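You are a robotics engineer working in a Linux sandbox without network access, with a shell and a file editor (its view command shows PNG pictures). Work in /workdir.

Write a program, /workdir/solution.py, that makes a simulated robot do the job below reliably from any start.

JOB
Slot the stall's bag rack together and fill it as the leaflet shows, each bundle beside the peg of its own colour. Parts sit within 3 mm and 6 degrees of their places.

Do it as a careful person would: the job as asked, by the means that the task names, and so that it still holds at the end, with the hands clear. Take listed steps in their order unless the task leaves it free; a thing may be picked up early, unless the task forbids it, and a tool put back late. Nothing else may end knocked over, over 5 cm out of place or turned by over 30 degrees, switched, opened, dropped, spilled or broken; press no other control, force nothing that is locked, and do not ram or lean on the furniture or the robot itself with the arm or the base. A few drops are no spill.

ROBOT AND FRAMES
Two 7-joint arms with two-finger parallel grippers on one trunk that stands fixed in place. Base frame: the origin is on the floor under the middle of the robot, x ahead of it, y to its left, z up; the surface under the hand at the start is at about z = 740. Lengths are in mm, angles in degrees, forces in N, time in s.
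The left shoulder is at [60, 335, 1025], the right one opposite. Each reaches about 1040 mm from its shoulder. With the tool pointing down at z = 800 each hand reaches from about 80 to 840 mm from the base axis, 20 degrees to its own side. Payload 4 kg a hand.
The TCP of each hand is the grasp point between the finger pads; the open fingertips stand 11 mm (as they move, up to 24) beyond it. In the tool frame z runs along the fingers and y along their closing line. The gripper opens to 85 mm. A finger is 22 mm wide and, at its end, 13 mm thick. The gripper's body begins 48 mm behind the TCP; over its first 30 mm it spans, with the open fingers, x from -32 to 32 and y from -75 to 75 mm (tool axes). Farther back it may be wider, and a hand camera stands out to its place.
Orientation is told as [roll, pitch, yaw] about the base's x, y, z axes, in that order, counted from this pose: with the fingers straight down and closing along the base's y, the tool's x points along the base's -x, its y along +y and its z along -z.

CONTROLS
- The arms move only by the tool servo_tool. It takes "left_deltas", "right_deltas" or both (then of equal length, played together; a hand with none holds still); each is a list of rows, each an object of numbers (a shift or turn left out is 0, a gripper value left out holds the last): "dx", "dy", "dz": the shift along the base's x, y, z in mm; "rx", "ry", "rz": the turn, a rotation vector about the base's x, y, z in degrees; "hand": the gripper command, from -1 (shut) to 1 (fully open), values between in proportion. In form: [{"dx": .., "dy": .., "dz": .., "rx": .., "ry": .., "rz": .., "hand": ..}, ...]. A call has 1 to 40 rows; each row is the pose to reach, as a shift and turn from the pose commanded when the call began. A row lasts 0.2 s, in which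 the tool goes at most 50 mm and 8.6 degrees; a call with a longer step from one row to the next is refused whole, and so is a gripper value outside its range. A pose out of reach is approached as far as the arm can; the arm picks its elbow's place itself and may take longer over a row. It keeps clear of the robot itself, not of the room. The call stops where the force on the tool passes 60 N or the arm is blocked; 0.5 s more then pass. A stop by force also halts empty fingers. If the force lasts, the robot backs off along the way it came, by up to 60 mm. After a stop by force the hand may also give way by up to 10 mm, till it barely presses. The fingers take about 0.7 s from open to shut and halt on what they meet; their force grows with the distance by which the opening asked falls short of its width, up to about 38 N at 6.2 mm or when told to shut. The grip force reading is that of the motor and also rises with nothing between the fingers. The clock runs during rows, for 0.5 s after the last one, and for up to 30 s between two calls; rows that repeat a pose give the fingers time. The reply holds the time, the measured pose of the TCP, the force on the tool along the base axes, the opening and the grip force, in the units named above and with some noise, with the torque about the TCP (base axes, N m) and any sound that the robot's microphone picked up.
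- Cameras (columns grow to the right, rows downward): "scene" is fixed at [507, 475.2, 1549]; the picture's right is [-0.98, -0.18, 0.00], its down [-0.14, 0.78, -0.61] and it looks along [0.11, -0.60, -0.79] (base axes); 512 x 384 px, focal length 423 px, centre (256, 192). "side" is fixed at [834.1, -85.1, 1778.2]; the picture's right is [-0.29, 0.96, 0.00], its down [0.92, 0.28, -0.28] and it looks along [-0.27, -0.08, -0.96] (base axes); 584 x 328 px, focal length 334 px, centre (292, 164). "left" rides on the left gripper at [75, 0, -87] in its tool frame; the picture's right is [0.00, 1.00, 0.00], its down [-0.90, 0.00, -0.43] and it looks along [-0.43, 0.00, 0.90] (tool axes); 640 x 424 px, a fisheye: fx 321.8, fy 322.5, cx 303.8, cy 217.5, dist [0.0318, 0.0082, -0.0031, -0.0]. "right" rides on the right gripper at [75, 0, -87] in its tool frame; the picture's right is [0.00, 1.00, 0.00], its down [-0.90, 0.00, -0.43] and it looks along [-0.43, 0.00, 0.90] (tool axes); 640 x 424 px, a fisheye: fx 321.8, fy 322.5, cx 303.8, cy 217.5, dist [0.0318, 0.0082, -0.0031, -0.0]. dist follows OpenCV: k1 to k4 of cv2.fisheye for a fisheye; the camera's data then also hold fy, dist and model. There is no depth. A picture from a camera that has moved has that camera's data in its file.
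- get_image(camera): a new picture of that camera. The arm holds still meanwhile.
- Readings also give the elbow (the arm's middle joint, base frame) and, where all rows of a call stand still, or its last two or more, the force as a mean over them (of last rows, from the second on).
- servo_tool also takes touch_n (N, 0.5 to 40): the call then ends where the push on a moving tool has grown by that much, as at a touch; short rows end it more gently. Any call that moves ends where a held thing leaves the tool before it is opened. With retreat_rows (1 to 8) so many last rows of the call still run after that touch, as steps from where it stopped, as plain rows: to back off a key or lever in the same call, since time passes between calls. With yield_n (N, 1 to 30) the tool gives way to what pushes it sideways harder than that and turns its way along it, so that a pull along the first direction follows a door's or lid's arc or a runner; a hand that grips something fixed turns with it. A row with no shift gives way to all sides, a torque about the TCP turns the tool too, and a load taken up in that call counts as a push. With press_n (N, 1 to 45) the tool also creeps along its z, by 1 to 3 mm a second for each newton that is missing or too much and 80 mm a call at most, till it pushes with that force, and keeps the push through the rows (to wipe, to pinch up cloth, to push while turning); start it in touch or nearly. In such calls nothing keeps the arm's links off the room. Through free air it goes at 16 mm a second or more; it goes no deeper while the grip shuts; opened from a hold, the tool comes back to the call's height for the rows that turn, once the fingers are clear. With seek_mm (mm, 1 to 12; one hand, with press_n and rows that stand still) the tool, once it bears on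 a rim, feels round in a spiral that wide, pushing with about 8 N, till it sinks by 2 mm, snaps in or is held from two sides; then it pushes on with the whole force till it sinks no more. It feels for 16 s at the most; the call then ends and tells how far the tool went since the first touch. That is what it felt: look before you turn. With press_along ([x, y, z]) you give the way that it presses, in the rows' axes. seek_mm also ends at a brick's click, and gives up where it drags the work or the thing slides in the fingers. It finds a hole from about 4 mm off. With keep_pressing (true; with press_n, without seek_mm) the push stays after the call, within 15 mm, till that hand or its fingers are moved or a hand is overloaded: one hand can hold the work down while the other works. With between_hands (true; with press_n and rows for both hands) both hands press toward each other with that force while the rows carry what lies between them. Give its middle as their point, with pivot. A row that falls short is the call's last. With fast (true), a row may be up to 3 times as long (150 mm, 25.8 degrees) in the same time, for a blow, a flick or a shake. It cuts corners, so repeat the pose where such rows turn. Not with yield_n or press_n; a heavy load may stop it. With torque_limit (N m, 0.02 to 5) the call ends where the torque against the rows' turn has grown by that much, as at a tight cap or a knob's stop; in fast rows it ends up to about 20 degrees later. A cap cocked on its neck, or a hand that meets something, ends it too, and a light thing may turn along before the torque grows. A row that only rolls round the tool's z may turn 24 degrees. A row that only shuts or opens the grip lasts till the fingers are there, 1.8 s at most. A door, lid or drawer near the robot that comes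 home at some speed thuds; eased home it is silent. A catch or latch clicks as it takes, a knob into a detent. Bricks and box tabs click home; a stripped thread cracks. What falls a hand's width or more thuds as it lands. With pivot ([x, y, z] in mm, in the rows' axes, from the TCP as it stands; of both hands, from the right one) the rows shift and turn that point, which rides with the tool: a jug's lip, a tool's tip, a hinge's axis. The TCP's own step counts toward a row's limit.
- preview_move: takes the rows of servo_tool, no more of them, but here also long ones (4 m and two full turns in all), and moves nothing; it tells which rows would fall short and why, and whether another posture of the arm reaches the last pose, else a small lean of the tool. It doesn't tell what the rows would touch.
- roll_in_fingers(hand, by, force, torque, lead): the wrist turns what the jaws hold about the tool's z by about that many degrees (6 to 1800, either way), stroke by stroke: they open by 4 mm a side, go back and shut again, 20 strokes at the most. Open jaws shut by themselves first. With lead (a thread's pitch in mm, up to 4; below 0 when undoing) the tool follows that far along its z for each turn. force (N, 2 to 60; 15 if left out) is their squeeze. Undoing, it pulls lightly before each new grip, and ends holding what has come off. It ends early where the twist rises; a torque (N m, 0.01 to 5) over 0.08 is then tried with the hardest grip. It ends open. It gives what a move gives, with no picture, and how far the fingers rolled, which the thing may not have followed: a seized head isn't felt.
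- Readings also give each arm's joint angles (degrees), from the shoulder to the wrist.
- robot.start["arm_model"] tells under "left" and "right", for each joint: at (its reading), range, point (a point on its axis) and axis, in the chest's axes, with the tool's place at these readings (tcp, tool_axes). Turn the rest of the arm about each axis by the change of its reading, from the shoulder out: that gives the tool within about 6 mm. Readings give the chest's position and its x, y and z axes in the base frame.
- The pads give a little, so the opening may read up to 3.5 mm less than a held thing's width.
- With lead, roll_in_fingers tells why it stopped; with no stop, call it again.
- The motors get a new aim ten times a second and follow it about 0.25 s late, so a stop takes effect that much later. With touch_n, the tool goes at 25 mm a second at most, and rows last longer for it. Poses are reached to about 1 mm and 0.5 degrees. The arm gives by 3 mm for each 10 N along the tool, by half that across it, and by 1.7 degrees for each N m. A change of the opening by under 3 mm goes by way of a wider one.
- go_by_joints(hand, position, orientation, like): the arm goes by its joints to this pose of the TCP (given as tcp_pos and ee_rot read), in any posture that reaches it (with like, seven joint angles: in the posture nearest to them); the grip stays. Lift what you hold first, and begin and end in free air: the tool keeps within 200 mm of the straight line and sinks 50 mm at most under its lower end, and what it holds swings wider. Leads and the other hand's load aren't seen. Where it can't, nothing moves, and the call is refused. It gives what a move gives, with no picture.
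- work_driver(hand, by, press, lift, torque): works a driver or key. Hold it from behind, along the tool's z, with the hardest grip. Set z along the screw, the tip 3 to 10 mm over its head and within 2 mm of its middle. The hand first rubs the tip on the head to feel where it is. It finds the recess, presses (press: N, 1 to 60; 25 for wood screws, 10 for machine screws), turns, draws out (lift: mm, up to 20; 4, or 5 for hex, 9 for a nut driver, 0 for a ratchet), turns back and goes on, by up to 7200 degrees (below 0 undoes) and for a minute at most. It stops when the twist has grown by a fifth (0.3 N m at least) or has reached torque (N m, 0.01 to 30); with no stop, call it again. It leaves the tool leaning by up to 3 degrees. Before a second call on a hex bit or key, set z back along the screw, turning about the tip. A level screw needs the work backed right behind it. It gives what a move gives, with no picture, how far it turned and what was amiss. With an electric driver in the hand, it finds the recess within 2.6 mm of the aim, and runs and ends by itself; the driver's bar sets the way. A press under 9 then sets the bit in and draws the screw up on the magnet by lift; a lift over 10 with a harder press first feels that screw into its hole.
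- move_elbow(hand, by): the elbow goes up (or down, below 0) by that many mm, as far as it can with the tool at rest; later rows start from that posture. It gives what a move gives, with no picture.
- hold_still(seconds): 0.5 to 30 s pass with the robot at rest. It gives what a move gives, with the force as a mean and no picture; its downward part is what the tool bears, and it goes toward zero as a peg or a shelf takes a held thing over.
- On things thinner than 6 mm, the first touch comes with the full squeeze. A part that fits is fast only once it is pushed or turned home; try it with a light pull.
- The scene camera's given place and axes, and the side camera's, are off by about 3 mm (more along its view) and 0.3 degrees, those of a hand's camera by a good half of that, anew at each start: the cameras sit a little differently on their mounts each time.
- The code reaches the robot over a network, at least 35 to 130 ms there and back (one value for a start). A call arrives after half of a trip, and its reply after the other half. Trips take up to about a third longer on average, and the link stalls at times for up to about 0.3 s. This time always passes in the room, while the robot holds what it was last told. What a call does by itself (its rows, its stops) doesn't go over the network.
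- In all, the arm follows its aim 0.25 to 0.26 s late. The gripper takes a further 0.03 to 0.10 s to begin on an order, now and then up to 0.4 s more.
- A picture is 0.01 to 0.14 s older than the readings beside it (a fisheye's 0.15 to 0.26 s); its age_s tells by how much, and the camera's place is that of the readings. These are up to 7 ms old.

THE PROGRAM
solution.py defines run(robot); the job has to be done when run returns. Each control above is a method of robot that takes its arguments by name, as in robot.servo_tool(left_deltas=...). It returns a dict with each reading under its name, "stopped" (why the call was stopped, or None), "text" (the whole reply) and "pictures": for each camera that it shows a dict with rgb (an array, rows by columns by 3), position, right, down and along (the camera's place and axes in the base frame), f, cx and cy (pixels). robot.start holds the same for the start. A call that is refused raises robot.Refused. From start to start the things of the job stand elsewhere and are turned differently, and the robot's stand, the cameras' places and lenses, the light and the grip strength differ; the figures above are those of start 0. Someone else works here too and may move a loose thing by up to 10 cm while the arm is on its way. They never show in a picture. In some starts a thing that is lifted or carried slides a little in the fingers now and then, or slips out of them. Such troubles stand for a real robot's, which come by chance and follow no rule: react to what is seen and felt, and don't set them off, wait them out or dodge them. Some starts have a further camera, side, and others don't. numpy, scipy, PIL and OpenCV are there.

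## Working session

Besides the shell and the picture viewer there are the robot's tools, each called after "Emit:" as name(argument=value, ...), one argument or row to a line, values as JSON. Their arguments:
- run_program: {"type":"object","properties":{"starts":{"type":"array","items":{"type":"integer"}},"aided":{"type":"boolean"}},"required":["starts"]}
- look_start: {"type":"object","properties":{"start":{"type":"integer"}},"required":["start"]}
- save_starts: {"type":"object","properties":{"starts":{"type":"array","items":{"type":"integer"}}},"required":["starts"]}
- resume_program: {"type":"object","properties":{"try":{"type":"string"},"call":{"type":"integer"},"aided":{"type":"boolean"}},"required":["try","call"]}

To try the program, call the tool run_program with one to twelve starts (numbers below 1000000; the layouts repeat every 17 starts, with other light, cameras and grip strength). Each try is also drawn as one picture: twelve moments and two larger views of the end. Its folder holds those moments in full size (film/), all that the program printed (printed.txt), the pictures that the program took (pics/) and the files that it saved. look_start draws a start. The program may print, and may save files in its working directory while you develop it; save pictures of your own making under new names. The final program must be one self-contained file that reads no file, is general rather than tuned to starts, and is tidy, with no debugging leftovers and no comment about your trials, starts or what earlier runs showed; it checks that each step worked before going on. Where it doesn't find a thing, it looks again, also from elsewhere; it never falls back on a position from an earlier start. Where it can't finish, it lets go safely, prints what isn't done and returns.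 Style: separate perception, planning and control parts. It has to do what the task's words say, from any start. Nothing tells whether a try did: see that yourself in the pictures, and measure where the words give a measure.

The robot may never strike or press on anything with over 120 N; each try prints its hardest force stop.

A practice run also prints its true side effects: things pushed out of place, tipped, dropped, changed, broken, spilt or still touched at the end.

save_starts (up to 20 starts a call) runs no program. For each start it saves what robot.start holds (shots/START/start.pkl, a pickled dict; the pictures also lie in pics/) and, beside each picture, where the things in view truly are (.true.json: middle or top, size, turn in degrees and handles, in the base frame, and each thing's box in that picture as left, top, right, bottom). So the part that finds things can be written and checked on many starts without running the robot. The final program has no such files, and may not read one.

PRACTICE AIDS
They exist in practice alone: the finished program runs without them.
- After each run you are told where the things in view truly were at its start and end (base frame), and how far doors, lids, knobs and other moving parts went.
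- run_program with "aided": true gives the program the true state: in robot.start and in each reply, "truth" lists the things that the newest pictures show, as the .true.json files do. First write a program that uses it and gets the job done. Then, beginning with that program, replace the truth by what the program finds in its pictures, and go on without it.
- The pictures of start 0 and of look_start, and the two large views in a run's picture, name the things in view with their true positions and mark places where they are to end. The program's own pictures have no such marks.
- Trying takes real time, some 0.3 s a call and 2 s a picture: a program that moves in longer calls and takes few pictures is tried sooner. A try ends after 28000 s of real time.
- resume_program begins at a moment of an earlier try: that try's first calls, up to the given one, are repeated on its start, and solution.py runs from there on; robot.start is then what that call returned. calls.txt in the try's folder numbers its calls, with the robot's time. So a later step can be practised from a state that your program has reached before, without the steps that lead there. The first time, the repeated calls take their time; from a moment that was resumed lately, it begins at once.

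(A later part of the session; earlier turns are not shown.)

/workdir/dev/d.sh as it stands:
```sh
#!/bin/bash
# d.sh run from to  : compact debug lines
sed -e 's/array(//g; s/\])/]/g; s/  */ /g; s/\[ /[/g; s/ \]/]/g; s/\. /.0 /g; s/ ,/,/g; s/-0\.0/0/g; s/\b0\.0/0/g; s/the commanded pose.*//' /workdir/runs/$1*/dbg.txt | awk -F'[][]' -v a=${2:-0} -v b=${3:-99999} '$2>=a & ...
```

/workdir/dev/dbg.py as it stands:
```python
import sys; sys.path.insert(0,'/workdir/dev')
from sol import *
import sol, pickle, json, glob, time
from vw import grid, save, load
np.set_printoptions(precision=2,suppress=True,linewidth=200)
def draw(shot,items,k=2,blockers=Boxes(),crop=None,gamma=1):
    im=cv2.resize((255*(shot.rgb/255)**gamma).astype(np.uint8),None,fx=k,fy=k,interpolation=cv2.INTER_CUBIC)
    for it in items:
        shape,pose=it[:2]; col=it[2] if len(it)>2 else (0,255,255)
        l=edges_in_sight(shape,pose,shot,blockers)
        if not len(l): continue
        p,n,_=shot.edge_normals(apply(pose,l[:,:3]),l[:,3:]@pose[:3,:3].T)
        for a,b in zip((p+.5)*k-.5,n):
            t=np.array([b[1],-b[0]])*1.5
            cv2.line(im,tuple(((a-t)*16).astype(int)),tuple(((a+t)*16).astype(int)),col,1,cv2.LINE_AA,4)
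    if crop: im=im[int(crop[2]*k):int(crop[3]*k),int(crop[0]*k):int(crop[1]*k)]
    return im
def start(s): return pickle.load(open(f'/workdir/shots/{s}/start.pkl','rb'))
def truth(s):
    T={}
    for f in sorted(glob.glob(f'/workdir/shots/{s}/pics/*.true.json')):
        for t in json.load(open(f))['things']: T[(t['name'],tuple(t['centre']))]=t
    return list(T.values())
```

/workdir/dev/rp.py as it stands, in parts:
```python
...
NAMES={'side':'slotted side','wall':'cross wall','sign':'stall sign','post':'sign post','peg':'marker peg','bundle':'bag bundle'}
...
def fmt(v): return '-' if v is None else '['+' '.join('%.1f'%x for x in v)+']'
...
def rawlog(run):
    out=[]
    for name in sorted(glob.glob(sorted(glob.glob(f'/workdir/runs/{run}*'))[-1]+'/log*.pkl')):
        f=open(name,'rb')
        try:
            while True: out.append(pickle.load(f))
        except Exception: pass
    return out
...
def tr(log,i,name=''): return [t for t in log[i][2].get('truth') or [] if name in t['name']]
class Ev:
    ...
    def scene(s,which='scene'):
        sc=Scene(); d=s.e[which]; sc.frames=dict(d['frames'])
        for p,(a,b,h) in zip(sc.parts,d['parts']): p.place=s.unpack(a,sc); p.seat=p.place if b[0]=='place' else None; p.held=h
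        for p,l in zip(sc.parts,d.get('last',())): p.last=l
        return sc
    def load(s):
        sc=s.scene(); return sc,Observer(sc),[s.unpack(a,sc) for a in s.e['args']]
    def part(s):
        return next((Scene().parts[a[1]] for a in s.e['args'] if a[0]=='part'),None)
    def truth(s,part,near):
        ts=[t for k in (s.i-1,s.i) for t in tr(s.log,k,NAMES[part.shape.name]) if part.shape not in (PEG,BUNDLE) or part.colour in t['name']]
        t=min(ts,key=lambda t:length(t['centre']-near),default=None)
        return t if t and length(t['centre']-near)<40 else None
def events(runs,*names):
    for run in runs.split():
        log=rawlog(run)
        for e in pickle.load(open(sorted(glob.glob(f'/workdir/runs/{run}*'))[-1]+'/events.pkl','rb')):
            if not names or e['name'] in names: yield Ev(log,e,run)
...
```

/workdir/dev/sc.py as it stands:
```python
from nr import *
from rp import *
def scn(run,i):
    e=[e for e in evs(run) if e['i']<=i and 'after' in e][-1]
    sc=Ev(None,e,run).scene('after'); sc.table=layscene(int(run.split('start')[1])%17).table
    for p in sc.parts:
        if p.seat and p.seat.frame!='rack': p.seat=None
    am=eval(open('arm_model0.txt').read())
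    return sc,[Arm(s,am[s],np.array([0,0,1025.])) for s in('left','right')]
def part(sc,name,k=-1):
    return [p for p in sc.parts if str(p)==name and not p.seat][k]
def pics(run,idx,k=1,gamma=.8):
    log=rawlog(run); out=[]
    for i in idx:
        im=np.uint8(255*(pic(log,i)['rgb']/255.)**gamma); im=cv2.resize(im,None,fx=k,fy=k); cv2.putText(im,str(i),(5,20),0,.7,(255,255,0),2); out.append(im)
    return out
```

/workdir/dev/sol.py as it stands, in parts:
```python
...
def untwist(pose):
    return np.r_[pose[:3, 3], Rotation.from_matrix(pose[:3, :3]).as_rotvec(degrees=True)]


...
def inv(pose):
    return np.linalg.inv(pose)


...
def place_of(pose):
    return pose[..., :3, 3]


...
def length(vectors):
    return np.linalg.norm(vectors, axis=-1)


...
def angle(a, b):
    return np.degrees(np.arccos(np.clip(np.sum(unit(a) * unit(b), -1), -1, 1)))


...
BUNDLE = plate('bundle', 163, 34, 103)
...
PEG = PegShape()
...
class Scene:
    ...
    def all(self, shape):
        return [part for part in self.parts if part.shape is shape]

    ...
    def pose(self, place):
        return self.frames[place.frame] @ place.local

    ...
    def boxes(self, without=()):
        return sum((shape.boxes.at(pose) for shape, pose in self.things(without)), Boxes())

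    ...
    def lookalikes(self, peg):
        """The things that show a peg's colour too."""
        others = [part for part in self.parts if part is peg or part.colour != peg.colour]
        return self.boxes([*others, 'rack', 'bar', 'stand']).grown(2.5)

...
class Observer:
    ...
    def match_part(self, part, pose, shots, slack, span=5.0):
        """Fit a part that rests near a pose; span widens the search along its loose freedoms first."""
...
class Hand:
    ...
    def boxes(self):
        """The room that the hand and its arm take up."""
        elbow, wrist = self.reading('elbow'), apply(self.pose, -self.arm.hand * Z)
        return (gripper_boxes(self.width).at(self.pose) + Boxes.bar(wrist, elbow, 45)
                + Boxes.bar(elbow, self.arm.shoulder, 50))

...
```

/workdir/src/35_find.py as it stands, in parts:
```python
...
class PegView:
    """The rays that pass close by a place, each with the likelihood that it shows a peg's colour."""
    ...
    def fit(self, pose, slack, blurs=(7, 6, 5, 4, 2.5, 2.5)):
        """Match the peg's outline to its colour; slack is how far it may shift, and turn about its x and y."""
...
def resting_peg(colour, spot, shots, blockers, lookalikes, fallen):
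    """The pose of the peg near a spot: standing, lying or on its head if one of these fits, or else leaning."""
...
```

```bash
cd /workdir/dev; export OMP_NUM_THREADS=1; cat > c1.py <<'E'
from rp import *
import builtins
sol.print=lambda *a,**k:None
for ev in events(sys.argv[1],'check_place'):
    p=ev.part()
    if p.shape is not PEG: continue
    sc,ob,args=ev.load(); part,place,shots=args[:3]; meant=sc.pose(place)
    m=ob.match_part(part,meant,shots,np.array([3,1.9,1.9,1.9,1.9,1.9]))
    t=ev.truth(part,place_of(meant))
    print(ev.run,ev.i,part,place.frame,len(shots),m and (round(m.support,2),m.count,fmt(untwist(inv(meant)@m.pose))),t and (round(t['centre'][2]),round(t['tilt'])),flush=True)
E
timeout 500 python3 c1.py "019_start101 019_start86 019_start89 019_start95 019_start97 018_start60 018_start73"; cat /tmp/pg.txt
```

```text
019_start101 108 purple peg bar 2 (0.81, 99, '[-4.9 0.2 -2.2 -122.3 8.2 124.2]') (768, 80)
019_start101 196 orange peg bar 1 (0.92, 26, '[-0.3 -0.3 -0.8 -0.5 0.1 0.0]') (763, 0)
019_start101 397 red peg rack 2 (0.97, 40, '[-0.5 0.1 -0.5 -0.2 -0.1 0.0]') None
019_start101 458 orange peg rack 2 (0.98, 50, '[-0.1 -0.2 -1.1 -0.1 0.1 -0.0]') (765, 0)
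019_start101 488 purple peg rack 2 (0.84, 49, '[3.6 3.0 -2.3 -125.2 0.8 128.6]') (771, 90)
019_start101 515 purple peg rack 2 (0.89, 57, '[3.2 0.1 -1.0 0.3 91.6 -0.3]') (771, 90)
019_start101 609 green peg rack 2 (0.95, 21, '[-0.5 0.2 -0.5 -0.1 -0.1 -0.0]') None
019_start101 828 red peg rack 3 (0.94, 77, '[-0.8 0.0 0.1 -0.3 0.2 0.0]') None
019_start101 828 green peg rack 3 (1.0, 38, '[0.1 0.5 -1.2 -0.1 -0.1 -0.0]') None
019_start101 828 purple peg rack 3 (0.8, 102, '[2.3 -0.0 -0.8 0.4 91.9 -0.3]') (771, 90)
019_start101 828 orange peg rack 3 (0.98, 46, '[-1.2 -0.1 -0.8 -0.3 0.2 -0.0]') (765, 0)
019_start86 108 orange peg bar 2 (0.89, 46, '[0.6 0.0 -2.1 -0.2 -0.1 0.0]') (763, 0)
019_start86 318 green peg rack 2 (0.94, 49, '[-0.4 -0.3 -1.0 -0.6 0.0 -0.0]') None
019_start86 381 orange peg rack 2 (1.0, 33, '[-0.6 -0.3 -0.2 0.2 -0.1 0.0]') (765, 0)
019_start86 409 purple peg rack 2 (0.91, 35, '[-0.3 -1.0 -0.2 0.2 -0.2 -0.0]') (765, 0)
019_start86 476 red peg rack 2 (0.97, 35, '[0.5 -0.5 -0.7 0.2 -0.8 -0.0]') None
019_start86 657 red peg rack 3 (0.94, 71, '[1.0 -0.6 -0.0 -0.1 -0.1 -0.0]') None
019_start86 657 green peg rack 3 (1.0, 37, '[-0.5 -0.1 -1.7 -0.1 -0.0 0.0]') None
019_start86 657 purple peg rack 3 (1.0, 38, '[0.1 -1.0 -1.0 0.2 0.0 -0.0]') (765, 0)
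019_start86 657 orange peg rack 3 (0.98, 44, '[-0.1 -0.1 -0.9 0.3 -0.0 -0.0]') (765, 0)
019_start89 140 purple peg bar 2 (1.0, 50, '[0.1 -0.1 -1.0 0.2 0.0 0.0]') (763, 0)
019_start89 249 green peg bar 2 (1.0, 71, '[-0.4 0.5 -0.1 -0.1 -0.0 0.0]') None
019_start89 494 green peg rack 2 (1.0, 21, '[-0.7 -0.8 -0.4 0.1 -0.1 0.0]') None
019_start89 519 orange peg rack 2 (1.0, 26, '[-0.3 0.2 -0.6 0.1 -0.0 0.0]') (765, 0)
019_start89 617 red peg rack 2 (0.96, 23, '[-0.6 0.0 -0.4 -0.2 -0.1 -0.0]') None
019_start89 665 purple peg rack 2 (1.0, 47, '[0.1 0.2 -2.0 0.1 0.3 0.0]') (765, 0)
019_start89 873 red peg rack 3 (0.93, 43, '[-0.3 0.2 -1.2 0.1 0.2 0.0]') None
019_start89 873 green peg rack 3 (0.92, 39, '[-0.9 0.6 -1.2 -0.0 0.0 -0.0]') None
019_start89 873 purple peg rack 3 (0.97, 39, '[-0.2 0.2 -1.3 -0.1 -0.2 0.0]') (765, 0)
019_start89 873 orange peg rack 3 (0.96, 45, '[-0.0 0.2 -0.9 -0.3 0.1 0.0]') (765, 0)
019_start95 259 purple peg bar 2 (1.0, 75, '[-0.7 -0.2 -0.0 -0.1 0.4 0.0]') (763, 0)
019_start95 490 green peg rack 2 (0.95, 22, '[0.2 0.4 -0.5 -0.4 -0.1 -0.0]') None
019_start95 515 purple peg rack 2 (0.96, 27, '[0.1 -0.9 -0.5 0.1 0.0 0.0]') (765, 0)
019_start95 542 orange peg rack 2 (0.92, 26, '[-0.0 0.5 -0.5 0.5 -0.0 -0.0]') (765, 0)
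019_start95 620 red peg rack 2 (1.0, 78, '[-0.6 0.6 0.3 -0.3 -0.8 0.0]') None
019_start95 1024 red peg rack 3 (1.0, 53, '[-0.7 0.4 -0.4 0.1 -0.0 0.0]') None
019_start95 1024 green peg rack 3 (1.0, 37, '[1.0 0.6 -1.1 0.0 0.0 0.0]') None
019_start95 1024 purple peg rack 3 (1.0, 38, '[-0.3 -0.6 -0.6 0.0 -0.2 -0.0]') (765, 0)
019_start95 1024 orange peg rack 3 (0.96, 45, '[-1.0 0.2 -0.7 -0.4 0.2 0.0]') (765, 0)
019_start97 81 purple peg bar 2 (0.86, 50, '[0.2 1.5 -0.8 -0.1 -0.2 -0.0]') (763, 0)
019_start97 137 red peg bar 2 (0.94, 50, '[0.5 -0.3 -2.0 0.0 0.1 0.0]') None
019_start97 334 red peg rack 2 (0.98, 49, '[-0.4 -0.5 -0.5 -0.3 -0.0 -0.0]') None
019_start97 499 orange peg rack 2 (0.92, 53, '[-0.0 -0.5 0.2 0.5 -0.7 0.0]') (765, 0)
019_start97 528 green peg rack 2 (0.98, 49, '[0.1 -0.7 -0.6 -0.3 0.0 0.0]') None
019_start97 587 purple peg rack 2 (0.94, 50, '[0.1 -0.3 -0.5 -0.3 0.9 0.0]') (765, 0)
018_start60 393 red peg rack 2 (0.98, 48, '[-0.4 -1.1 -1.0 -0.2 -0.0 0.0]') None
018_start60 420 purple peg rack 2 (1.0, 21, '[-0.3 0.7 -0.3 -0.3 -0.1 -0.0]') (765, 0)
018_start60 449 green peg rack 2 (1.0, 28, '[-0.5 0.6 -0.5 -0.1 -0.4 0.0]') None
018_start73 397 green peg rack 2 (0.94, 51, '[0.0 0.5 -1.2 -0.2 -0.1 0.0]') None
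018_start73 463 orange peg table 2 (0.75, 105, '[-2.4 0.2 0.5 -0.5 -0.3 0.0]') (749, 90)
018_start73 490 orange peg rack 2 (0.98, 46, '[-1.0 -1.0 -0.7 0.4 -0.2 0.0]') (765, 0)
018_start73 521 orange peg rack 2 (0.93, 40, '[0.7 0.4 -1.5 -0.0 -0.0 0.0]') (765, 0)
0 [ 543. -180.  749.] [-0.7 -0.8 -0. ]
   orange peg True t 156 cpu 23
    orange peg right w0 c109 pad[-3  2 -1] z[ 1. -0.  0.] y[ 0.   0.8 -0.6] lean 0 o40
      SETBACK the orange peg had to be laid down
    orange bundle right w34 c0 pad[ 0  0 32] z[ 0.  0. -1.] y[0. 1. 0.] lean 0 o68 -> table[ 680. -470.  792.]
    orange peg right w19 c13 pad[2 0 5] z[-1.  0. -0.] y[0. 1. 0.] lean 0 o32
    orange peg left w8 c53 pad[ -3   0 -27] z[0.9 0.  0.5] y[0. 1. 0.] OFFER [590. -18. 991.] z[ 0.2  0.7 -0.7] take z[ 0.3 -0.7 -0.6]
    orange peg right w19 c26 pad[0 0 5] z[-0.2  0.  -1. ] y[0. 1. 0.] OFFER [ 604.   27. 1056.] z[ 0.2 -0.9 -0.5] take z[ 0.2  0.9 -0.5] -> rack[122. -72.
1 [ 740. -325.  749.] [-0.8  0.6  0. ]
```

```bash
cd /workdir/dev; export OMP_NUM_THREADS=1; W=170 ./d.sh 019_start101 20 110 | grep -v register | head -50; cat /tmp/pg.txt
```

```text
[23] missing [] ['table', 'rack', 'leaflet', 'bar', 'stand']
[23] MOVE red bundle right pick ('table', [610.0, -480.0, 792.0], 0) pad [0 0 38.] [0 0 -1.] 6 t 50.3
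[26] confirm red bundle (0.73, 63, [-0.3, -0.6, -0.1, 0, 0, -0.6])
[29] width 33.7
[30] PLAN 0 [('peg', 1, 0.6)]
[35] in hand red bundle 152 (0.54, [-0.1, 0.5, 0.]) (0.74, [-0.5, -3.8, 0.1]) SLID
[35] change [-0.4 -0.2 -3.8 -0.1 -0.1 0.]
[38] in hand red bundle 156 (0.62, [0.1, 1.4, -0.1]) (0.67, [2.0, 2.0, 0.1]) 
[38] change [0 -0.2 1.4 0 0.1 0.]
[40] servo right [-1.7 0.1 -10.0 0.3 0.1 0.1] [-1.1 0.4 -3.1] stopped in row 6 (right hand): the force on the tool changed by as much as was asked; the 
[40] short -2.0 [-1.7 0 -2.]
[42] in hand red bundle 157 (0.61, [-0.5, 0, -0.1]) (0.68, [-1.7, -0.2, -0.3]) 
[42] home True [1.2 -0.2 -2.0 -0.1 -0.1 -0.1]
[46] verify red bundle 0.65 197 [1.0 -0.2 -2.2 0.8 0.1 -0.1]
[46] MOVE orange bundle right pick ('table', [590.0, -350.0, 792.0], 0) pad [0 0 32.] [0 0 -1.] 0 t 123.9
[49] confirm orange bundle (0.87, 63, [-0.2, -0.2, 0, 0, 0, -0.1])
[52] width 34.3
[58] in hand orange bundle 157 (0.69, [0.5, -0.4, 0.3]) (0.68, [0, -0.5, 0.8]) 
[58] change [0.7 0.1 -0.4 0.1 -0.3 -0.1]
[61] in hand orange bundle 156 (0.78, [-0.2, 0.1, 0.2]) (0.77, [-0.6, 0, 0.6]) 
[61] change [-0.1 0 0.1 0.1 -0.2 0.]
[63] servo right [-0.5 0.1 -11.7 -0.2 0.1 0.1] [0.2 0.5 -2.2] stopped in row 6 (right hand): the force on the tool changed by as much as was asked; the 
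[63] short -0.3 [-0.2 0.4 -0.3]
[65] in hand orange bundle 156 (0.67, [-0.1, 0, 0.2]) (0.68, [-0.6, 0, 0.6]) 
[65] home True [0.2 0.3 -0.3 0.1 0.3 0.]
[69] verify orange bundle 0.72 203 [-1.4 -0.1 -0.5 0.1 1.5 -0.3]
[69] MOVE purple peg right pick ('bar', [-78.0, 0, 10.0], 0) pad [5.0 0 6.] [0 0 -1.] 5 t 171.6
[71] confirm purple peg (0.9, 84, [5.0, 0.9, 3.8, 2.5, 0.5, 0.])
[71] Setback: the purple peg has moved
[71] MOVE purple peg right pick ('bar', [26.0, 0, 10.0], 0) pad [4.0 0 4.] [-0.1 0 -1.] 9 t 177.1
[73] confirm purple peg (0.88, 91, [2.7, -1.1, 4.9, -1.2, 0.7, 0.])
[76] confirm purple peg (0.69, 29, [0.3, 1.7, -4.8, 4.4, 0.1, 0.])
[79] width 18.5
[86] in hand purple peg 42 (0.31, [0, 0.1, 0.]) (0.43, [2.4, -8.9, -10.]) 
[86] change [0.7 0.3 -0.8 0 0 0.]
[89] in hand purple peg 47 (0.32, [-0.2, -0.1, 0.]) (0.47, [3.1, -10.1, -8.4]) 
[89] change [-0.1 0.6 -0.3 0 0 -0.1]
[91] servo right [2.9 0.3 -20.5 0.2 0 0.1] [-0.5 -1.1 -0.4] stopped in row 6 (right hand): the force on the tool changed by as much as was asked; the 
[91] short 8.6 [0.6 -1.1 8.6]
[92] sought 7.7 [0.5 -1.0 7.7]
[93] servo right [-3.9 1.6 4.2 0 -0.7 -1.] [0.9 -0.4 0.9] 
[96] in hand purple peg 43 (02, [0., -0., -0.]) (0.47, [0.2, -5.7, -2.1]) SLID
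[96] change [0.5 -1.4 -7.0 0 2.1 0.3]
[99] in hand purple peg 56 (0.46, [-0.2, 0.3, 0.]) (0.5, [-0.7, 1.4, -2.2]) 
[99] change [-0.2 0.8 0.1 0 0 -0.1]
[101] servo right [0.3 -0.2 -13.1 -0.1 0.1 -0.1] [-0.3 0.4 0.1] stopped in row 9 (right hand): the force on the tool changed by as much as was asked; the 
[101] short 1.0 [-0.8 1.0 1.]
[103] in hand purple peg 42 (0.5, [0.1, 0.1, 0.]) (0.64, [3.3, -4.8, 1.]) 
[103] home True [0.5 -0.6 1.6 0.1 0.1 -0.]
[104] servo right [1.9 0 -14.7 0 0 0.] [0.7 -0.1 0.4] stopped in row 4 (right hand): the force on the tool changed by as much as was asked; the 
0 [ 543. -180.  749.] [-0.7 -0.8 -0. ]
   orange peg True t 156 cpu 23
    orange peg right w0 c109 pad[-3  2 -1] z[ 1. -0.  0.] y[ 0.   0.8 -0.6] lean 0 o40
      SETBACK the orange peg had to be laid down
    orange bundle right w34 c0 pad[ 0  0 32] z[ 0.  0. -1.] y[0. 1. 0.] lean 0 o68 -> table[ 680. -470.  792.]
    orange peg right w19 c13 pad[2 0 5] z[-1.  0. -0.] y[0. 1. 0.] lean 0 o32
    orange peg left w8 c53 pad[ -3   0 -27] z[0.9 0.  0.5] y[0. 1. 0.] OFFER [590. -18. 991.] z[ 0.2  0.7 -0.7] take z[ 0.3 -0.7 -0.6]
    orange peg right w19 c26 pad[0 0 5] z[-0.2  0.  -1. ] y[0. 1. 0.] OFFER [ 604.   27. 1056.] z[ 0.2 -0.9 -0.5] take z[ 0.2  0.9 -0.5] -> rack[122. -72.
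1 [ 740. -325.  749.] [-0.8  0.6  0. ]
```

```bash
cd /workdir/dev; export OMP_NUM_THREADS=1; cat > c2.py <<'E'
from rp import *
log=rawlog('019_start101')
for i in (0,20,22,70,72,75,78,85,88,95,102,107):
    for t in tr(log,i,'peg'): print(i,t['name'],np.round(t['centre'],1),round(t['tilt']),end=' | ')
    print()
for ev in events('019_start101','find_missing','confirm'):
    if ev.i>80: break
    sc=ev.scene('after')
    print(ev.i,ev.name,[(p.colour,p.place and (p.place.frame,place_of(sc.pose(p.place)).round(1),sc.pose(p.place)[:3,2].round(2))) for p in sc.all(PEG) if p.colour=='purple'])
from sc import pics
ims=pics('019_start101',[71,73,76,86]); cv2.imwrite('/workdir/v/a.png',np.vstack([np.hstack(ims[:2]),np.hstack(ims[2:])])[...,::-1])
E
python3 c2.py; cat /tmp/pg.txt | tail -n +8
```

```text
0 orange marker peg [ 362. -180.  749.] 90 | 0 purple marker peg [ 462. -256.  752.] 55 | 
20 orange marker peg [ 362. -180.  749.] 90 | 20 purple marker peg [ 462. -256.  752.] 55 | 
22 orange marker peg [ 362. -180.  749.] 90 | 22 purple marker peg [ 462. -256.  752.] 55 | 
70 orange marker peg [ 362. -180.  749.] 90 | 70 purple marker peg [ 462. -261.  750.] 90 | 
72 orange marker peg [ 362. -180.  749.] 90 | 72 purple marker peg [ 462. -261.  750.] 90 | 
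75 orange marker peg [ 362. -180.  749.] 90 | 75 purple marker peg [ 462. -261.  750.] 90 | 
78 orange marker peg [ 362. -180.  749.] 90 | 78 purple marker peg [ 462. -261.  750.] 90 | 
85 orange marker peg [ 362. -180.  749.] 90 | 85 purple marker peg [ 468. -219.  829.] 40 | 
88 orange marker peg [ 362. -180.  749.] 90 | 88 purple marker peg [ 468. -218.  795.] 39 | 
95 orange marker peg [ 362. -180.  749.] 90 | 95 purple marker peg [ 465. -219.  793.] 49 | 
102 orange marker peg [ 362. -180.  749.] 90 | 102 purple marker peg [ 467. -218.  774.] 47 | 
107 orange marker peg [ 362. -180.  749.] 90 | 107 purple marker peg [ 469. -219.  768.] 80 | 
23 find_missing [('purple', ('bar', array([ 461. , -258.4,  753.7]), array([ 0.05, -0.76,  0.65])))]
26 confirm [('purple', ('bar', array([ 461. , -258.4,  753.7]), array([ 0.05, -0.76,  0.65])))]
49 confirm [('purple', ('bar', array([ 461. , -258.4,  753.7]), array([ 0.05, -0.76,  0.65])))]
71 confirm [('purple', ('table', array([ 462.3, -264.5,  752.3]), array([ 0.  , -0.77,  0.64])))]
73 confirm [('purple', ('table', array([ 461.4, -270. ,  753.3]), array([ 0.03, -0.78,  0.63])))]
76 confirm [('purple', ('table', array([ 462.9, -266.4,  750.1]), array([-0.05, -0.78,  0.63])))]
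    orange peg right w19 c26 pad[0 0 5] z[-0.2  0.  -1. ] y[0. 1. 0.] OFFER [ 604.   27. 1056.] z[ 0.2 -0.9 -0.5] take z[ 0.2  0.9 -0.5] -> rack[122. -72.
1 [ 740. -325.  749.] [-0.8  0.6  0. ]
   orange peg True t 93 cpu 38
    orange peg right w19 c10 pad[-2  0  5] z[ 1.  0. -0.] y[0. 1. 0.] lean 0 o32
    orange peg left w8 c53 pad[ -3   0 -27] z[0.9 0.  0.5] y[0. 1. 0.] OFFER [ 588.  -18. 1054.] z[-0.   0.7 -0.7] take z[ 0.1 -0.7 -0.7]
    orange peg right w19 c26 pad[0 0 5] z[ 0.2  0.  -1. ] y[0. 1. 0.] OFFER [ 600.   27. 1054.] z[ 0.2 -0.9 -0.5] take z[ 0.2  0.9 -0.4] -> rack[122. -72.
2 [ 712. -521.  749.] [1. 0. 0.]
```

View /workdir/v/a.png

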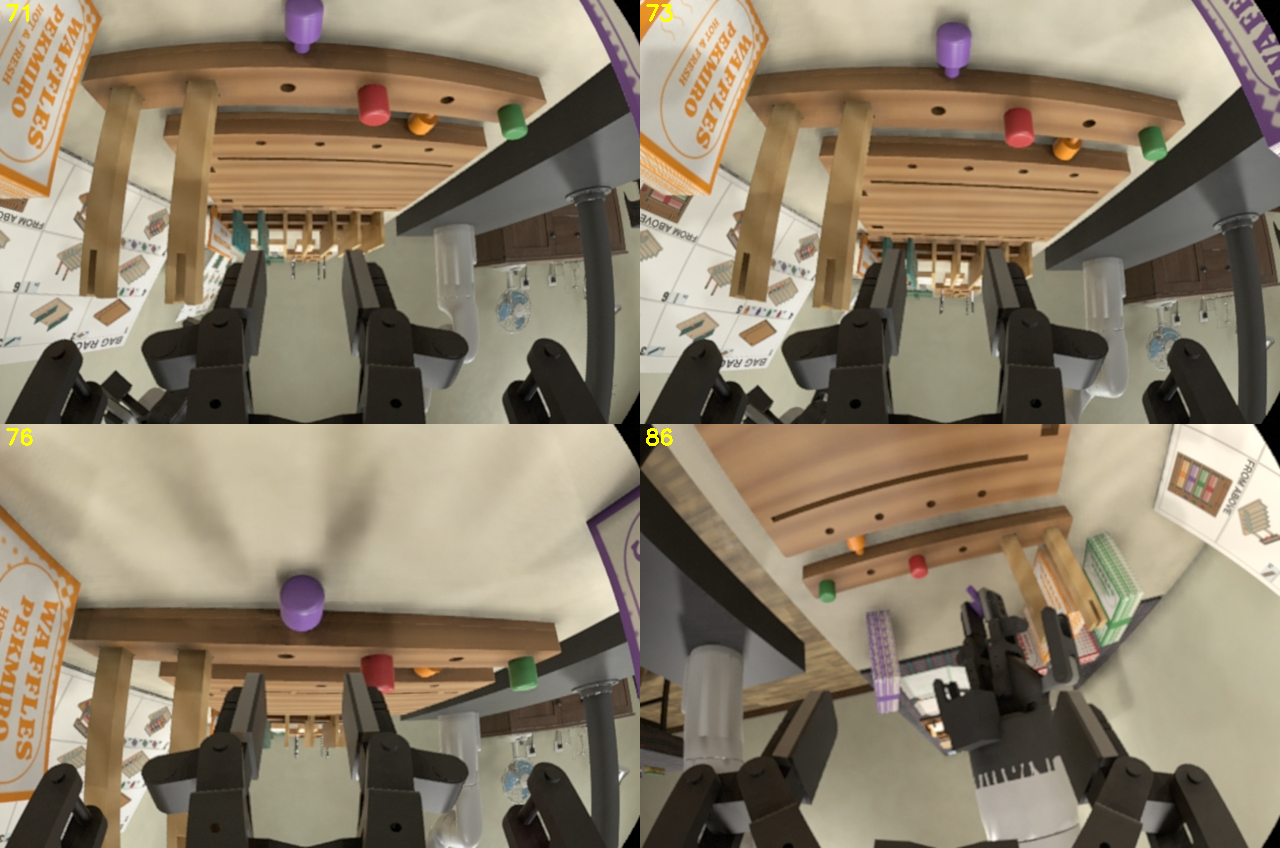

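```bash
cd /workdir/dev; export OMP_NUM_THREADS=1; sed -n 150,295p ../src/35_find.py; cat > c3.py <<'E'
from rp import *
sol.print=lambda *a,**k:None
for ev in events('019_start101','confirm'):
    if ev.i>80: break
    if ev.part().shape is not PEG: continue
    sc,ob,(part,shots)=ev.load(); pose=sc.pose(part.place); slack=np.array([0.7,4,4,15,1,0]); blockers=sc.boxes([part]); look=sc.lookalikes(part)
    view = PegView(part.colour, place_of(pose), shots, blockers, look)
    blob = view.fit(pose, np.r_[abs(pose[:3, :3]) @ slack[:3], slack[3:5]])
    outline = max((fit(PEG, guess, shots, slack, blockers, prior=pose) for guess in (pose, blob.pose)),key=lambda match: match.support)
    rival = resting_peg(part.colour, place_of(blob.pose), shots, blockers, look, False)
    edges = fit(PEG, rival.pose, shots, np.array([1.5, 1.5, 1.5, 3, 3, 0]), blockers, (3, 2, 1.5))
    for n,m in (('blob',blob),('outline',outline),('rival',rival),('edges',edges)): print(ev.i,n,round(m.support,2),m.count,place_of(m.pose).round(1),round(angle(m.pose[:3,2],Z)))
E
python3 c3.py
```

```text
    def score(lines):
        half = shape.size[0] / 2
        return (lines(0, 0, half, 3) - 0.7 * np.maximum(lines(0, -8, half, 3), lines(0, 8, half, 3))
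                - 0.1 * (lines(-half - 6, 0, 5, 3) + lines(half + 6, 0, 5, 3)))

    def bright(shot):
        others = np.maximum(shot.paint('orange'), shot.covered(blockers)) if colour == 'wood' else 0
        return (shot.paint(colour) * (1 - others) * np.exp(shot.tones[..., 2])).astype(np.float32)

    plan = Plan(area, TABLE + STAND_FLOOR + shape.size[2], 2.0)
    poses = plan.search([plan.blend(shots, bright)], score, yaws, count, (200, 24))
    poses = [pose @ shift(z=-shape.size[2] / 2) for pose in poses]
    neighbours = [shape.boxes.at(pose) for pose in poses]
    matches = [settle(shape, pose, shots, sum(neighbours[:i] + neighbours[i + 1:], blockers))
               for i, pose in enumerate(poses)]
    return [match for match in matches if match.holds(0.4, 30)]


def table_map(shots, known):
    """Points of the table, each with its distance from the table's edge and from anything unknown."""
    def bare(shot):
        return ramp(length(shot.tones[..., :2]), 0.13, 0.09) * ramp(abs(shot.tones[..., 2] + 0.12), 0.45, 0.35)

    plan = Plan(WORKSPACE, TABLE, 5.0)
    points = plan.points.reshape(-1, 3)
    taken = (known.distances(points + Z).min(1) < 12).reshape(plan.points.shape[:2])
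    free = cv2.medianBlur(np.uint8((plan.blend(shots, bare, known) > 0.55) | taken), 5)
    return points, ndimage.distance_transform_edt(np.pad(free, 1))[1:-1, 1:-1].ravel() * plan.cell


def find_table_edge(table, shots, known):
    """The table's frame, from where its map begins and from the edge that the pictures show there."""
    points, room = table
    inner = points[room > 30]
    x, y = np.transpose([(inner[inner[:, 1] == y, 0].min() - 32, y) for y in np.unique(inner[:, 1])])
    guess = level(np.median(x), y.min() + 450, TABLE)
    guess = sweep(TOP, guess, shots, (21, 0, 0, 0, 0, 4), (1.5, 1, 1, 1, 1, 0.25), known)
    return best_of([fit(TOP, guess, shots, np.array([3, 0, 0, 0, 0, 0.3]), known)], 0.4, 60)


class PegView:
    """The rays that pass close by a place, each with the likelihood that it shows a peg's colour."""

    def __init__(self, colour, centre, shots, blockers, lookalikes):
        grid = np.stack(np.meshgrid(*[np.arange(-34, 35, 2.0)] * 2), -1).reshape(-1, 2)
        grid = grid[length(grid) < 33]
        self.blockers, self.eyes, rows = blockers, [shot.eye for shot in shots], []
        for index, shot in enumerate(shots):
            points = apply(shift(*centre) @ turn(swing(Z, shot.eye - centre)), np.c_[grid, 0 * grid[:, 0]])
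            points = points[shot.sees(points + 8 * unit(shot.eye - points), blockers.grown(1.0))]
            pixels = shot.project(points)[0]
            clear = sample(np.float32(shot.covered(lookalikes)), pixels) < 0.1
            rows.append(np.c_[points, unit(points - shot.eye), sample(shot.paint(colour), pixels),
                              np.full(len(points), index)][clear])
        rows = np.vstack(rows)
        self.points, self.rays, self.paint, self.shot = rows[:, :3], rows[:, 3:6], rows[:, 6], rows[:, 7].astype(int)

    def outline(self, middle, axis, radius, half):
        """The signed distance of each ray from the outline of a cylinder."""
        offset = self.points - middle
        cosine = self.rays @ axis
        sine = np.sqrt(np.maximum(1 - cosine ** 2, 1e-6))
        depth = np.sum(offset * self.rays, 1)
        along = (offset @ axis - depth * cosine) / sine
        across = np.sqrt(np.maximum(np.sum(offset ** 2, 1) - depth ** 2 - along ** 2, 1e-6))
        beyond, short = abs(along) - half * sine, radius * abs(cosine) + 0.2
        u, v = np.maximum(beyond, 0) / short, across / radius
        k = np.hypot(u, v)
        return np.maximum((k - 1) * k / np.hypot(u / short, v / radius), beyond - short)

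    def silhouette(self, pose, stems, blur):
        axis, middle = pose[:3, 2], place_of(pose)
        head = self.outline(middle, axis, PEG.RADIUS, PEG.HALF)
        stem = self.outline(middle + axis * (PEG.TIP - PEG.HALF) / 2, axis, PEG.STEM_RADIUS, (-PEG.TIP - PEG.HALF) / 2)
        return np.clip(0.5 - np.minimum(head, np.where(stems, stem, np.inf)) / blur, 0, 1)

    def fit(self, pose, slack, blurs=(7, 6, 5, 4, 2.5, 2.5)):
        """Match the peg's outline to its colour; slack is how far it may shift, and turn about its x and y."""
        prior, stiffness = pose, 1 / np.maximum(slack, 1e-3) ** 2

        def moved(five):
            return shift(*five[:3]) @ prior @ turn([*five[3:], 0])

        five, overlap = np.zeros(5), 0.0
        for blur in blurs:
            stem = apply(moved(five), [(0, 0, PEG.TIP + 6)])
            stems = np.array([not self.blockers.grown(-1.0).hide(eye, stem)[0] for eye in self.eyes])[self.shot]
            drawn = self.silhouette(moved(five), stems, blur)
            rows = np.array([self.silhouette(moved(five + step), stems, blur) - drawn for step in 0.3 * np.eye(5)]) / 0.3
            five = five + np.linalg.solve(rows @ rows.T + np.diag(stiffness), rows @ (self.paint - drawn) - stiffness * five)
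            overlap = 2 * drawn @ self.paint / (drawn @ drawn + self.paint @ self.paint + 1e-6)
        return Match(moved(five), float(overlap), int(drawn @ self.paint))


def peg_pose(middle, axis):
    """A peg's pose with its y level, so that fingers from above close along it."""
    heading = np.degrees(np.arctan2(axis[1], axis[0])) if abs(axis[2]) < 0.999 else 0.0
    return level(*middle, heading) @ turn(Y, angle(Z, axis))


def find_peg(colour, shots, area, blockers, lookalikes, fallen):
    """The best match for a peg in any pose, from the blobs of its colour that the pictures agree on."""
    heights = TABLE + np.arange(10, 100, 5.0)
    spots, layers = [], []
    for shot in shots:
        paint = shot.paint(colour) * ~shot.covered(lookalikes)
        scale = shot.focal[0] / (shot.eye[2] - TABLE)
        layers.append(cv2.GaussianBlur(paint, (0, 0), 4 * scale))
        _, _, stats, middles = cv2.connectedComponentsWithStats(np.uint8(layers[-1] > 0.45))
        for ray in shot.rays(middles[1:][stats[1:, cv2.CC_STAT_AREA] > 30 * scale ** 2]):
            spots.extend(shot.eye + ray * ((heights - shot.eye[2]) / ray[2])[:, None])
    spots = np.array([spot for spot in spots if area[0] < spot[0] < area[1] and area[2] < spot[1] < area[3]])
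    if not len(spots):
        return None
    votes = sum(shot.sees(spots, blockers) * (sample(layer, shot.project(spots)[0]) - 0.3)
                for shot, layer in zip(shots, layers))
    votes = votes - 0.004 * (spots[:, 2] - TABLE) - 10 * (blockers.distances(spots).min(1, initial=99) < 3)
    return resting_peg(colour, spots[np.argmax(votes)], shots, blockers, lookalikes, fallen)


def resting_peg(colour, spot, shots, blockers, lookalikes, fallen):
    """The pose of the peg near a spot: standing, lying or on its head if one of these fits, or else leaning."""
    view = PegView(colour, spot, shots, blockers, lookalikes)
    column = np.c_[np.tile(spot[:2], (130, 1)), TABLE + np.arange(130)]
    filled = blockers.grown(np.array([2, 2, 0])).distances(column).min(1, initial=9) < 0.5
    guesses = [(Z, TABLE - PEG.TIP)]
    for floor in [TABLE, *column[:-1, 2][filled[:-1] & ~filled[1:]]]:
        guesses += [(turn(Z, heading)[:3, 0], floor + PEG.RADIUS) for heading in range(0, 360, 45)]
        guesses += [(-Z, floor + PEG.HALF)] + [(Z, floor + PEG.HALF), (Z, floor - PEG.TIP)] * int(floor > TABLE)
    ray = unit(sum(unit(eye - spot) for eye in view.eyes))
    matches = [view.fit(peg_pose(spot + ray * (z - spot[2]) / ray[2], axis), (8, 8, 0, 20 * (axis[2] == 0), 0))
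               for axis, z in guesses]

    def merit(match):
        underside = place_of(match.pose) - 8 * Z
        unlikely = match.pose[2, 2] > 0.5 if fallen else match.pose[2, 2] < -0.5
        return match.support - 0.05 * unlikely - (blockers.distances(underside[None]).min() == 0)

    stable = max(matches, key=merit)
    leaning = max((view.fit(stable.pose @ turn(lean), (6, 6, 4, 20, 20)) for lean in (30 * X, -30 * X, 30 * Y, -30 * Y)),
                  key=lambda match: match.support)
    best = leaning if leaning.support > stable.support + 0.05 and 20 < angle(Z, leaning.pose[:3, 2]) < 160 else stable
    return Match(peg_pose(place_of(best.pose), best.pose[:3, 2]), best.support, best.count)


def match_peg(colour, pose, shots, slack, blockers, lookalikes):
71 blob 0.9 84 [ 462.3 -264.5  752.3] 50
71 outline 0.25 28 [ 461.7 -259.6  754.2] 50
71 rival 0.98 98 [ 462.3 -267.9  749.5] 90
71 edges 0.94 36 [ 462.4 -267.6  749.6] 88
73 blob 0.88 91 [ 461.4 -270.   753.3] 51
73 outline 0.46 28 [ 461.4 -264.9  752.1] 50
73 rival 0.98 114 [ 461.2 -268.   749.5] 90
73 edges 1.0 49 [ 461.4 -268.   748.7] 88
76 blob 0.99 89 [ 462.3 -271.6  751. ] 51
76 outline 0.69 29 [ 462.9 -266.4  750.1] 51
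76 rival 0.99 91 [ 462.1 -264.7  749.5] 90
76 edges 0.95 38 [ 462.2 -265.7  749.3] 93
```

```bash
cd /workdir/dev; export OMP_NUM_THREADS=1; cat /tmp/pg.txt | tail -n +14; cat > c4.py <<'E'
from rp import *
for ev in events(sys.argv[1],'find_fallen','locate_fallen'):
    p=ev.part()
    if p.shape is PEG: continue
    sc=ev.scene(); k=ev.e['args'][0][1]; last=sc.parts[k].last
    ts=[t for j in range(ev.i,max(ev.i-30,0),-1) for t in tr(ev.log,j,NAMES[p.shape.name]) if p.shape is not BUNDLE or p.colour in t['name']]
    seated=[place_of(sc.pose(q.place)) for q in sc.parts if q.place]
    ts=[t for t in ts if min(length(t['centre']-s) for s in seated)>6][:1]
    print(ev.run,ev.i,ev.name,p,last is not None and place_of(last).round(),[(np.round(t['centre']),round(t['tilt'])) for t in ts])
E
python3 c4.py "018_start60 018_start68 018_start70 018_start73 018_start76 018_start78 018_start80 019_start86 019_start89 019_start91 019_start92 019_start95 019_start97 019_start101"
```

```text
2 [ 712. -521.  749.] [1. 0. 0.]
   red peg True t 86 cpu 28
    red peg right w19 c11 pad[2 0 5] z[-1.  0. -0.] y[0. 1. 0.] lean 0 o32
    red peg left w8 c53 pad[ -3   0 -27] z[0.9 0.  0.5] y[0. 1. 0.] OFFER [590. -18. 991.] z[ 0.2  0.7 -0.7] take z[ 0.3 -0.7 -0.6]
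    red peg right w19 c26 pad[0 0 5] z[ 0.2  0.  -1. ] y[0. 1. 0.] OFFER [601.  27. 994.] z[-0.1 -0.9 -0.5] take z[-0.1  0.9 -0.5] -> rack[122.  72.  10.]
3 [ 419. -116.  749.] [0.5 0.9 0. ]
018_start60 128 locate_fallen wall [488. 139. 886.] [(array([479., 151., 778.]), 4)]
018_start60 141 find_fallen wall [488. 139. 886.] [(array([479., 151., 778.]), 4)]
018_start60 239 locate_fallen wall [479. 151. 779.] [(array([469., 136., 748.]), 96)]
018_start60 252 find_fallen wall [479. 151. 779.] [(array([469., 136., 748.]), 96)]
018_start68 163 locate_fallen wall [ 568. -123.  897.] [(array([526., -59., 808.]), 90)]
018_start68 176 find_fallen wall [ 568. -123.  897.] [(array([526., -59., 808.]), 90)]
018_start68 211 locate_fallen wall [488. -49. 808.] [(array([489., -74., 804.]), 93)]
018_start68 224 find_fallen wall [488. -49. 808.] [(array([489., -74., 804.]), 93)]
018_start68 332 locate_fallen wall [449. 124. 779.] [(array([487., 125., 765.]), 90)]
018_start68 345 find_fallen wall [449. 124. 779.] [(array([487., 125., 765.]), 90)]
018_start68 381 locate_fallen wall [488. 116. 765.] [(array([487., 117., 765.]), 90)]
018_start68 394 find_fallen wall [488. 116. 765.] [(array([487., 117., 765.]), 90)]
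018_start70 80 locate_fallen side [462. -28. 881.] [(array([472., -57., 765.]), 90)]
018_start70 93 find_fallen side [462. -28. 881.] [(array([472., -57., 765.]), 90)]
018_start70 190 locate_fallen wall [359. 125. 803.] [(array([360., 121., 778.]), 0)]
018_start70 203 find_fallen wall [359. 125. 803.] [(array([360., 121., 778.]), 0)]
018_start70 604 locate_fallen sign [ 597. -114.  974.] [(array([638., -71., 756.]), 72)]
018_start70 615 find_fallen sign [ 597. -114.  974.] [(array([638., -71., 756.]), 72)]
018_start73 198 locate_fallen wall [314.  88. 893.] [(array([315., 166., 812.]), 13)]
018_start73 213 find_fallen wall [314.  88. 893.] [(array([315., 166., 812.]), 13)]
018_start73 247 locate_fallen wall [314. 202. 812.] [(array([315., 192., 807.]), 13)]
018_start73 264 find_fallen wall [314. 202. 812.] [(array([315., 192., 807.]), 13)]
018_start76 81 locate_fallen side [501.  63. 881.] [(array([583., 151., 765.]), 90)]
018_start76 93 find_fallen side [501.  63. 881.] [(array([583., 151., 765.]), 90)]
018_start76 93 locate_fallen wall False [(array([478., 175., 778.]), 6)]
018_start76 105 find_fallen wall False [(array([478., 175., 778.]), 6)]
018_start76 139 locate_fallen side [591. 139. 765.] [(array([587., 140., 765.]), 90)]
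018_start76 151 find_fallen side [591. 139. 765.] [(array([587., 140., 765.]), 90)]
018_start76 671 locate_fallen sign [602. -52. 970.] [(array([610.,  35., 797.]), 6)]
018_start76 684 find_fallen sign [602. -52. 970.] [(array([610.,  35., 797.]), 6)]
018_start78 268 locate_fallen side [568. 137. 882.] [(array([608., 158., 765.]), 90)]
018_start78 280 find_fallen side [568. 137. 882.] [(array([608., 158., 765.]), 90)]
018_start80 417 locate_fallen wall [483. -13. 894.] [(array([451., 101., 812.]), 38)]
018_start80 429 find_fallen wall [483. -13. 894.] [(array([451., 101., 812.]), 38)]
018_start80 442 find_fallen wall [483. -13. 894.] [(array([451., 101., 812.]), 38)]
018_start80 473 locate_fallen wall [483. -13. 894.] [(array([463., 103., 815.]), 23)]
018_start80 486 find_fallen wall [483. -13. 894.] [(array([463., 103., 815.]), 23)]
018_start80 899 locate_fallen post [543.  -6. 885.] [(array([549., -67., 770.]), 90)]
018_start80 911 find_fallen post [543.  -6. 885.] [(array([549., -67., 770.]), 90)]
018_start80 944 locate_fallen post [542.  47. 771.] [(array([540.,  46., 770.]), 77)]
018_start80 956 find_fallen post [542.  47. 771.] [(array([540.,  46., 770.]), 77)]
018_start80 990 locate_fallen post [539.  48. 822.] [(array([546.,  57., 767.]), 79)]
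018_start80 1002 find_fallen post [539.  48. 822.] [(array([546.,  57., 767.]), 79)]
018_start80 1332 locate_fallen sign [550. 175. 780.] [(array([553., 175., 781.]), 4)]
018_start80 1344 find_fallen sign [550. 175. 780.] [(array([553., 175., 781.]), 4)]
019_start89 279 locate_fallen side [659. 272. 805.] [(array([660., 272., 780.]), 0)]
019_start89 291 find_fallen side [659. 272. 805.] [(array([660., 272., 780.]), 0)]
019_start91 225 locate_fallen wall [624. 105. 884.] [(array([571., 155., 783.]), 42)]
019_start91 237 find_fallen wall [624. 105. 884.] [(array([571., 155., 783.]), 42)]
019_start92 263 locate_fallen wall [400. 222. 803.] [(array([400., 225., 778.]), 0)]
019_start92 276 find_fallen wall [400. 222. 803.] [(array([400., 225., 778.]), 0)]
019_start92 519 locate_fallen post [ 572. -220.  815.] [(array([ 570., -210.,  816.]), 10)]
019_start92 531 find_fallen post [ 572. -220.  815.] [(array([ 570., -210.,  816.]), 10)]
019_start95 652 locate_fallen post [656.  61. 879.] [(array([754.,  21., 748.]), 90)]
019_start95 661 find_fallen post [656.  61. 879.] [(array([754.,  21., 748.]), 90)]
019_start95 719 locate_fallen post [711.  -2. 748.] [(array([753.,  13., 748.]), 90)]
019_start95 728 find_fallen post [711.  -2. 748.] [(array([753.,  13., 748.]), 90)]
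019_start95 762 locate_fallen post [706.  -0. 749.] [(array([753.,  12., 748.]), 90)]
019_start95 771 find_fallen post [706.  -0. 749.] [(array([753.,  12., 748.]), 90)]
019_start95 804 locate_fallen post [705.   0. 750.] [(array([753.,   9., 748.]), 90)]
019_start95 813 find_fallen post [705.   0. 750.] [(array([753.,   9., 748.]), 90)]
019_start95 846 locate_fallen post [715. -53. 748.] [(array([723., -43., 748.]), 90)]
019_start95 855 find_fallen post [715. -53. 748.] [(array([723., -43., 748.]), 90)]
019_start97 644 locate_fallen post [ 545. -123.  914.] [(array([ 520., -136.,  832.]), 8)]
019_start97 656 find_fallen post [ 545. -123.  914.] [(array([ 520., -136.,  832.]), 8)]
019_start97 669 find_fallen post [ 545. -123.  914.] [(array([ 520., -136.,  832.]), 8)]
019_start97 691 locate_fallen post [ 705. -170.  756.] [(array([ 520., -136.,  832.]), 8)]
019_start97 703 find_fallen post [ 705. -170.  756.] [(array([ 520., -136.,  832.]), 8)]
019_start97 714 find_fallen post [ 705. -170.  756.] [(array([ 520., -136.,  832.]), 8)]
019_start97 736 locate_fallen post [ 705. -170.  756.] [(array([ 520., -136.,  832.]), 8)]
019_start97 748 find_fallen post [ 705. -170.  756.] [(array([ 520., -136.,  832.]), 8)]
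019_start97 759 find_fallen post [ 705. -170.  756.] [(array([ 520., -136.,  832.]), 8)]
019_start97 781 locate_fallen post [ 705. -170.  756.] [(array([ 520., -136.,  832.]), 8)]
019_start97 791 find_fallen post [ 705. -170.  756.] [(array([ 520., -136.,  832.]), 8)]
019_start97 817 locate_fallen post [ 705. -170.  756.] [(array([ 520., -136.,  832.]), 8)]
019_start97 829 find_fallen post [ 705. -170.  756.] [(array([ 520., -136.,  832.]), 8)]
019_start97 840 find_fallen post [ 705. -170.  756.] [(array([ 520., -136.,  832.]), 8)]
019_start97 862 locate_fallen post [ 705. -170.  756.] [(array([ 520., -136.,  832.]), 8)]
019_start97 872 find_fallen post [ 705. -170.  756.] [(array([ 520., -136.,  832.]), 8)]
019_start97 882 find_fallen post [ 705. -170.  756.] [(array([ 520., -136.,  832.]), 8)]
019_start97 905 locate_fallen post [ 705. -170.  756.] [(array([ 520., -136.,  832.]), 8)]
019_start97 917 find_fallen post [ 705. -170.  756.] [(array([ 520., -136.,  832.]), 8)]
019_start97 928 find_fallen post [ 705. -170.  756.] [(array([ 520., -136.,  832.]), 8)]
```

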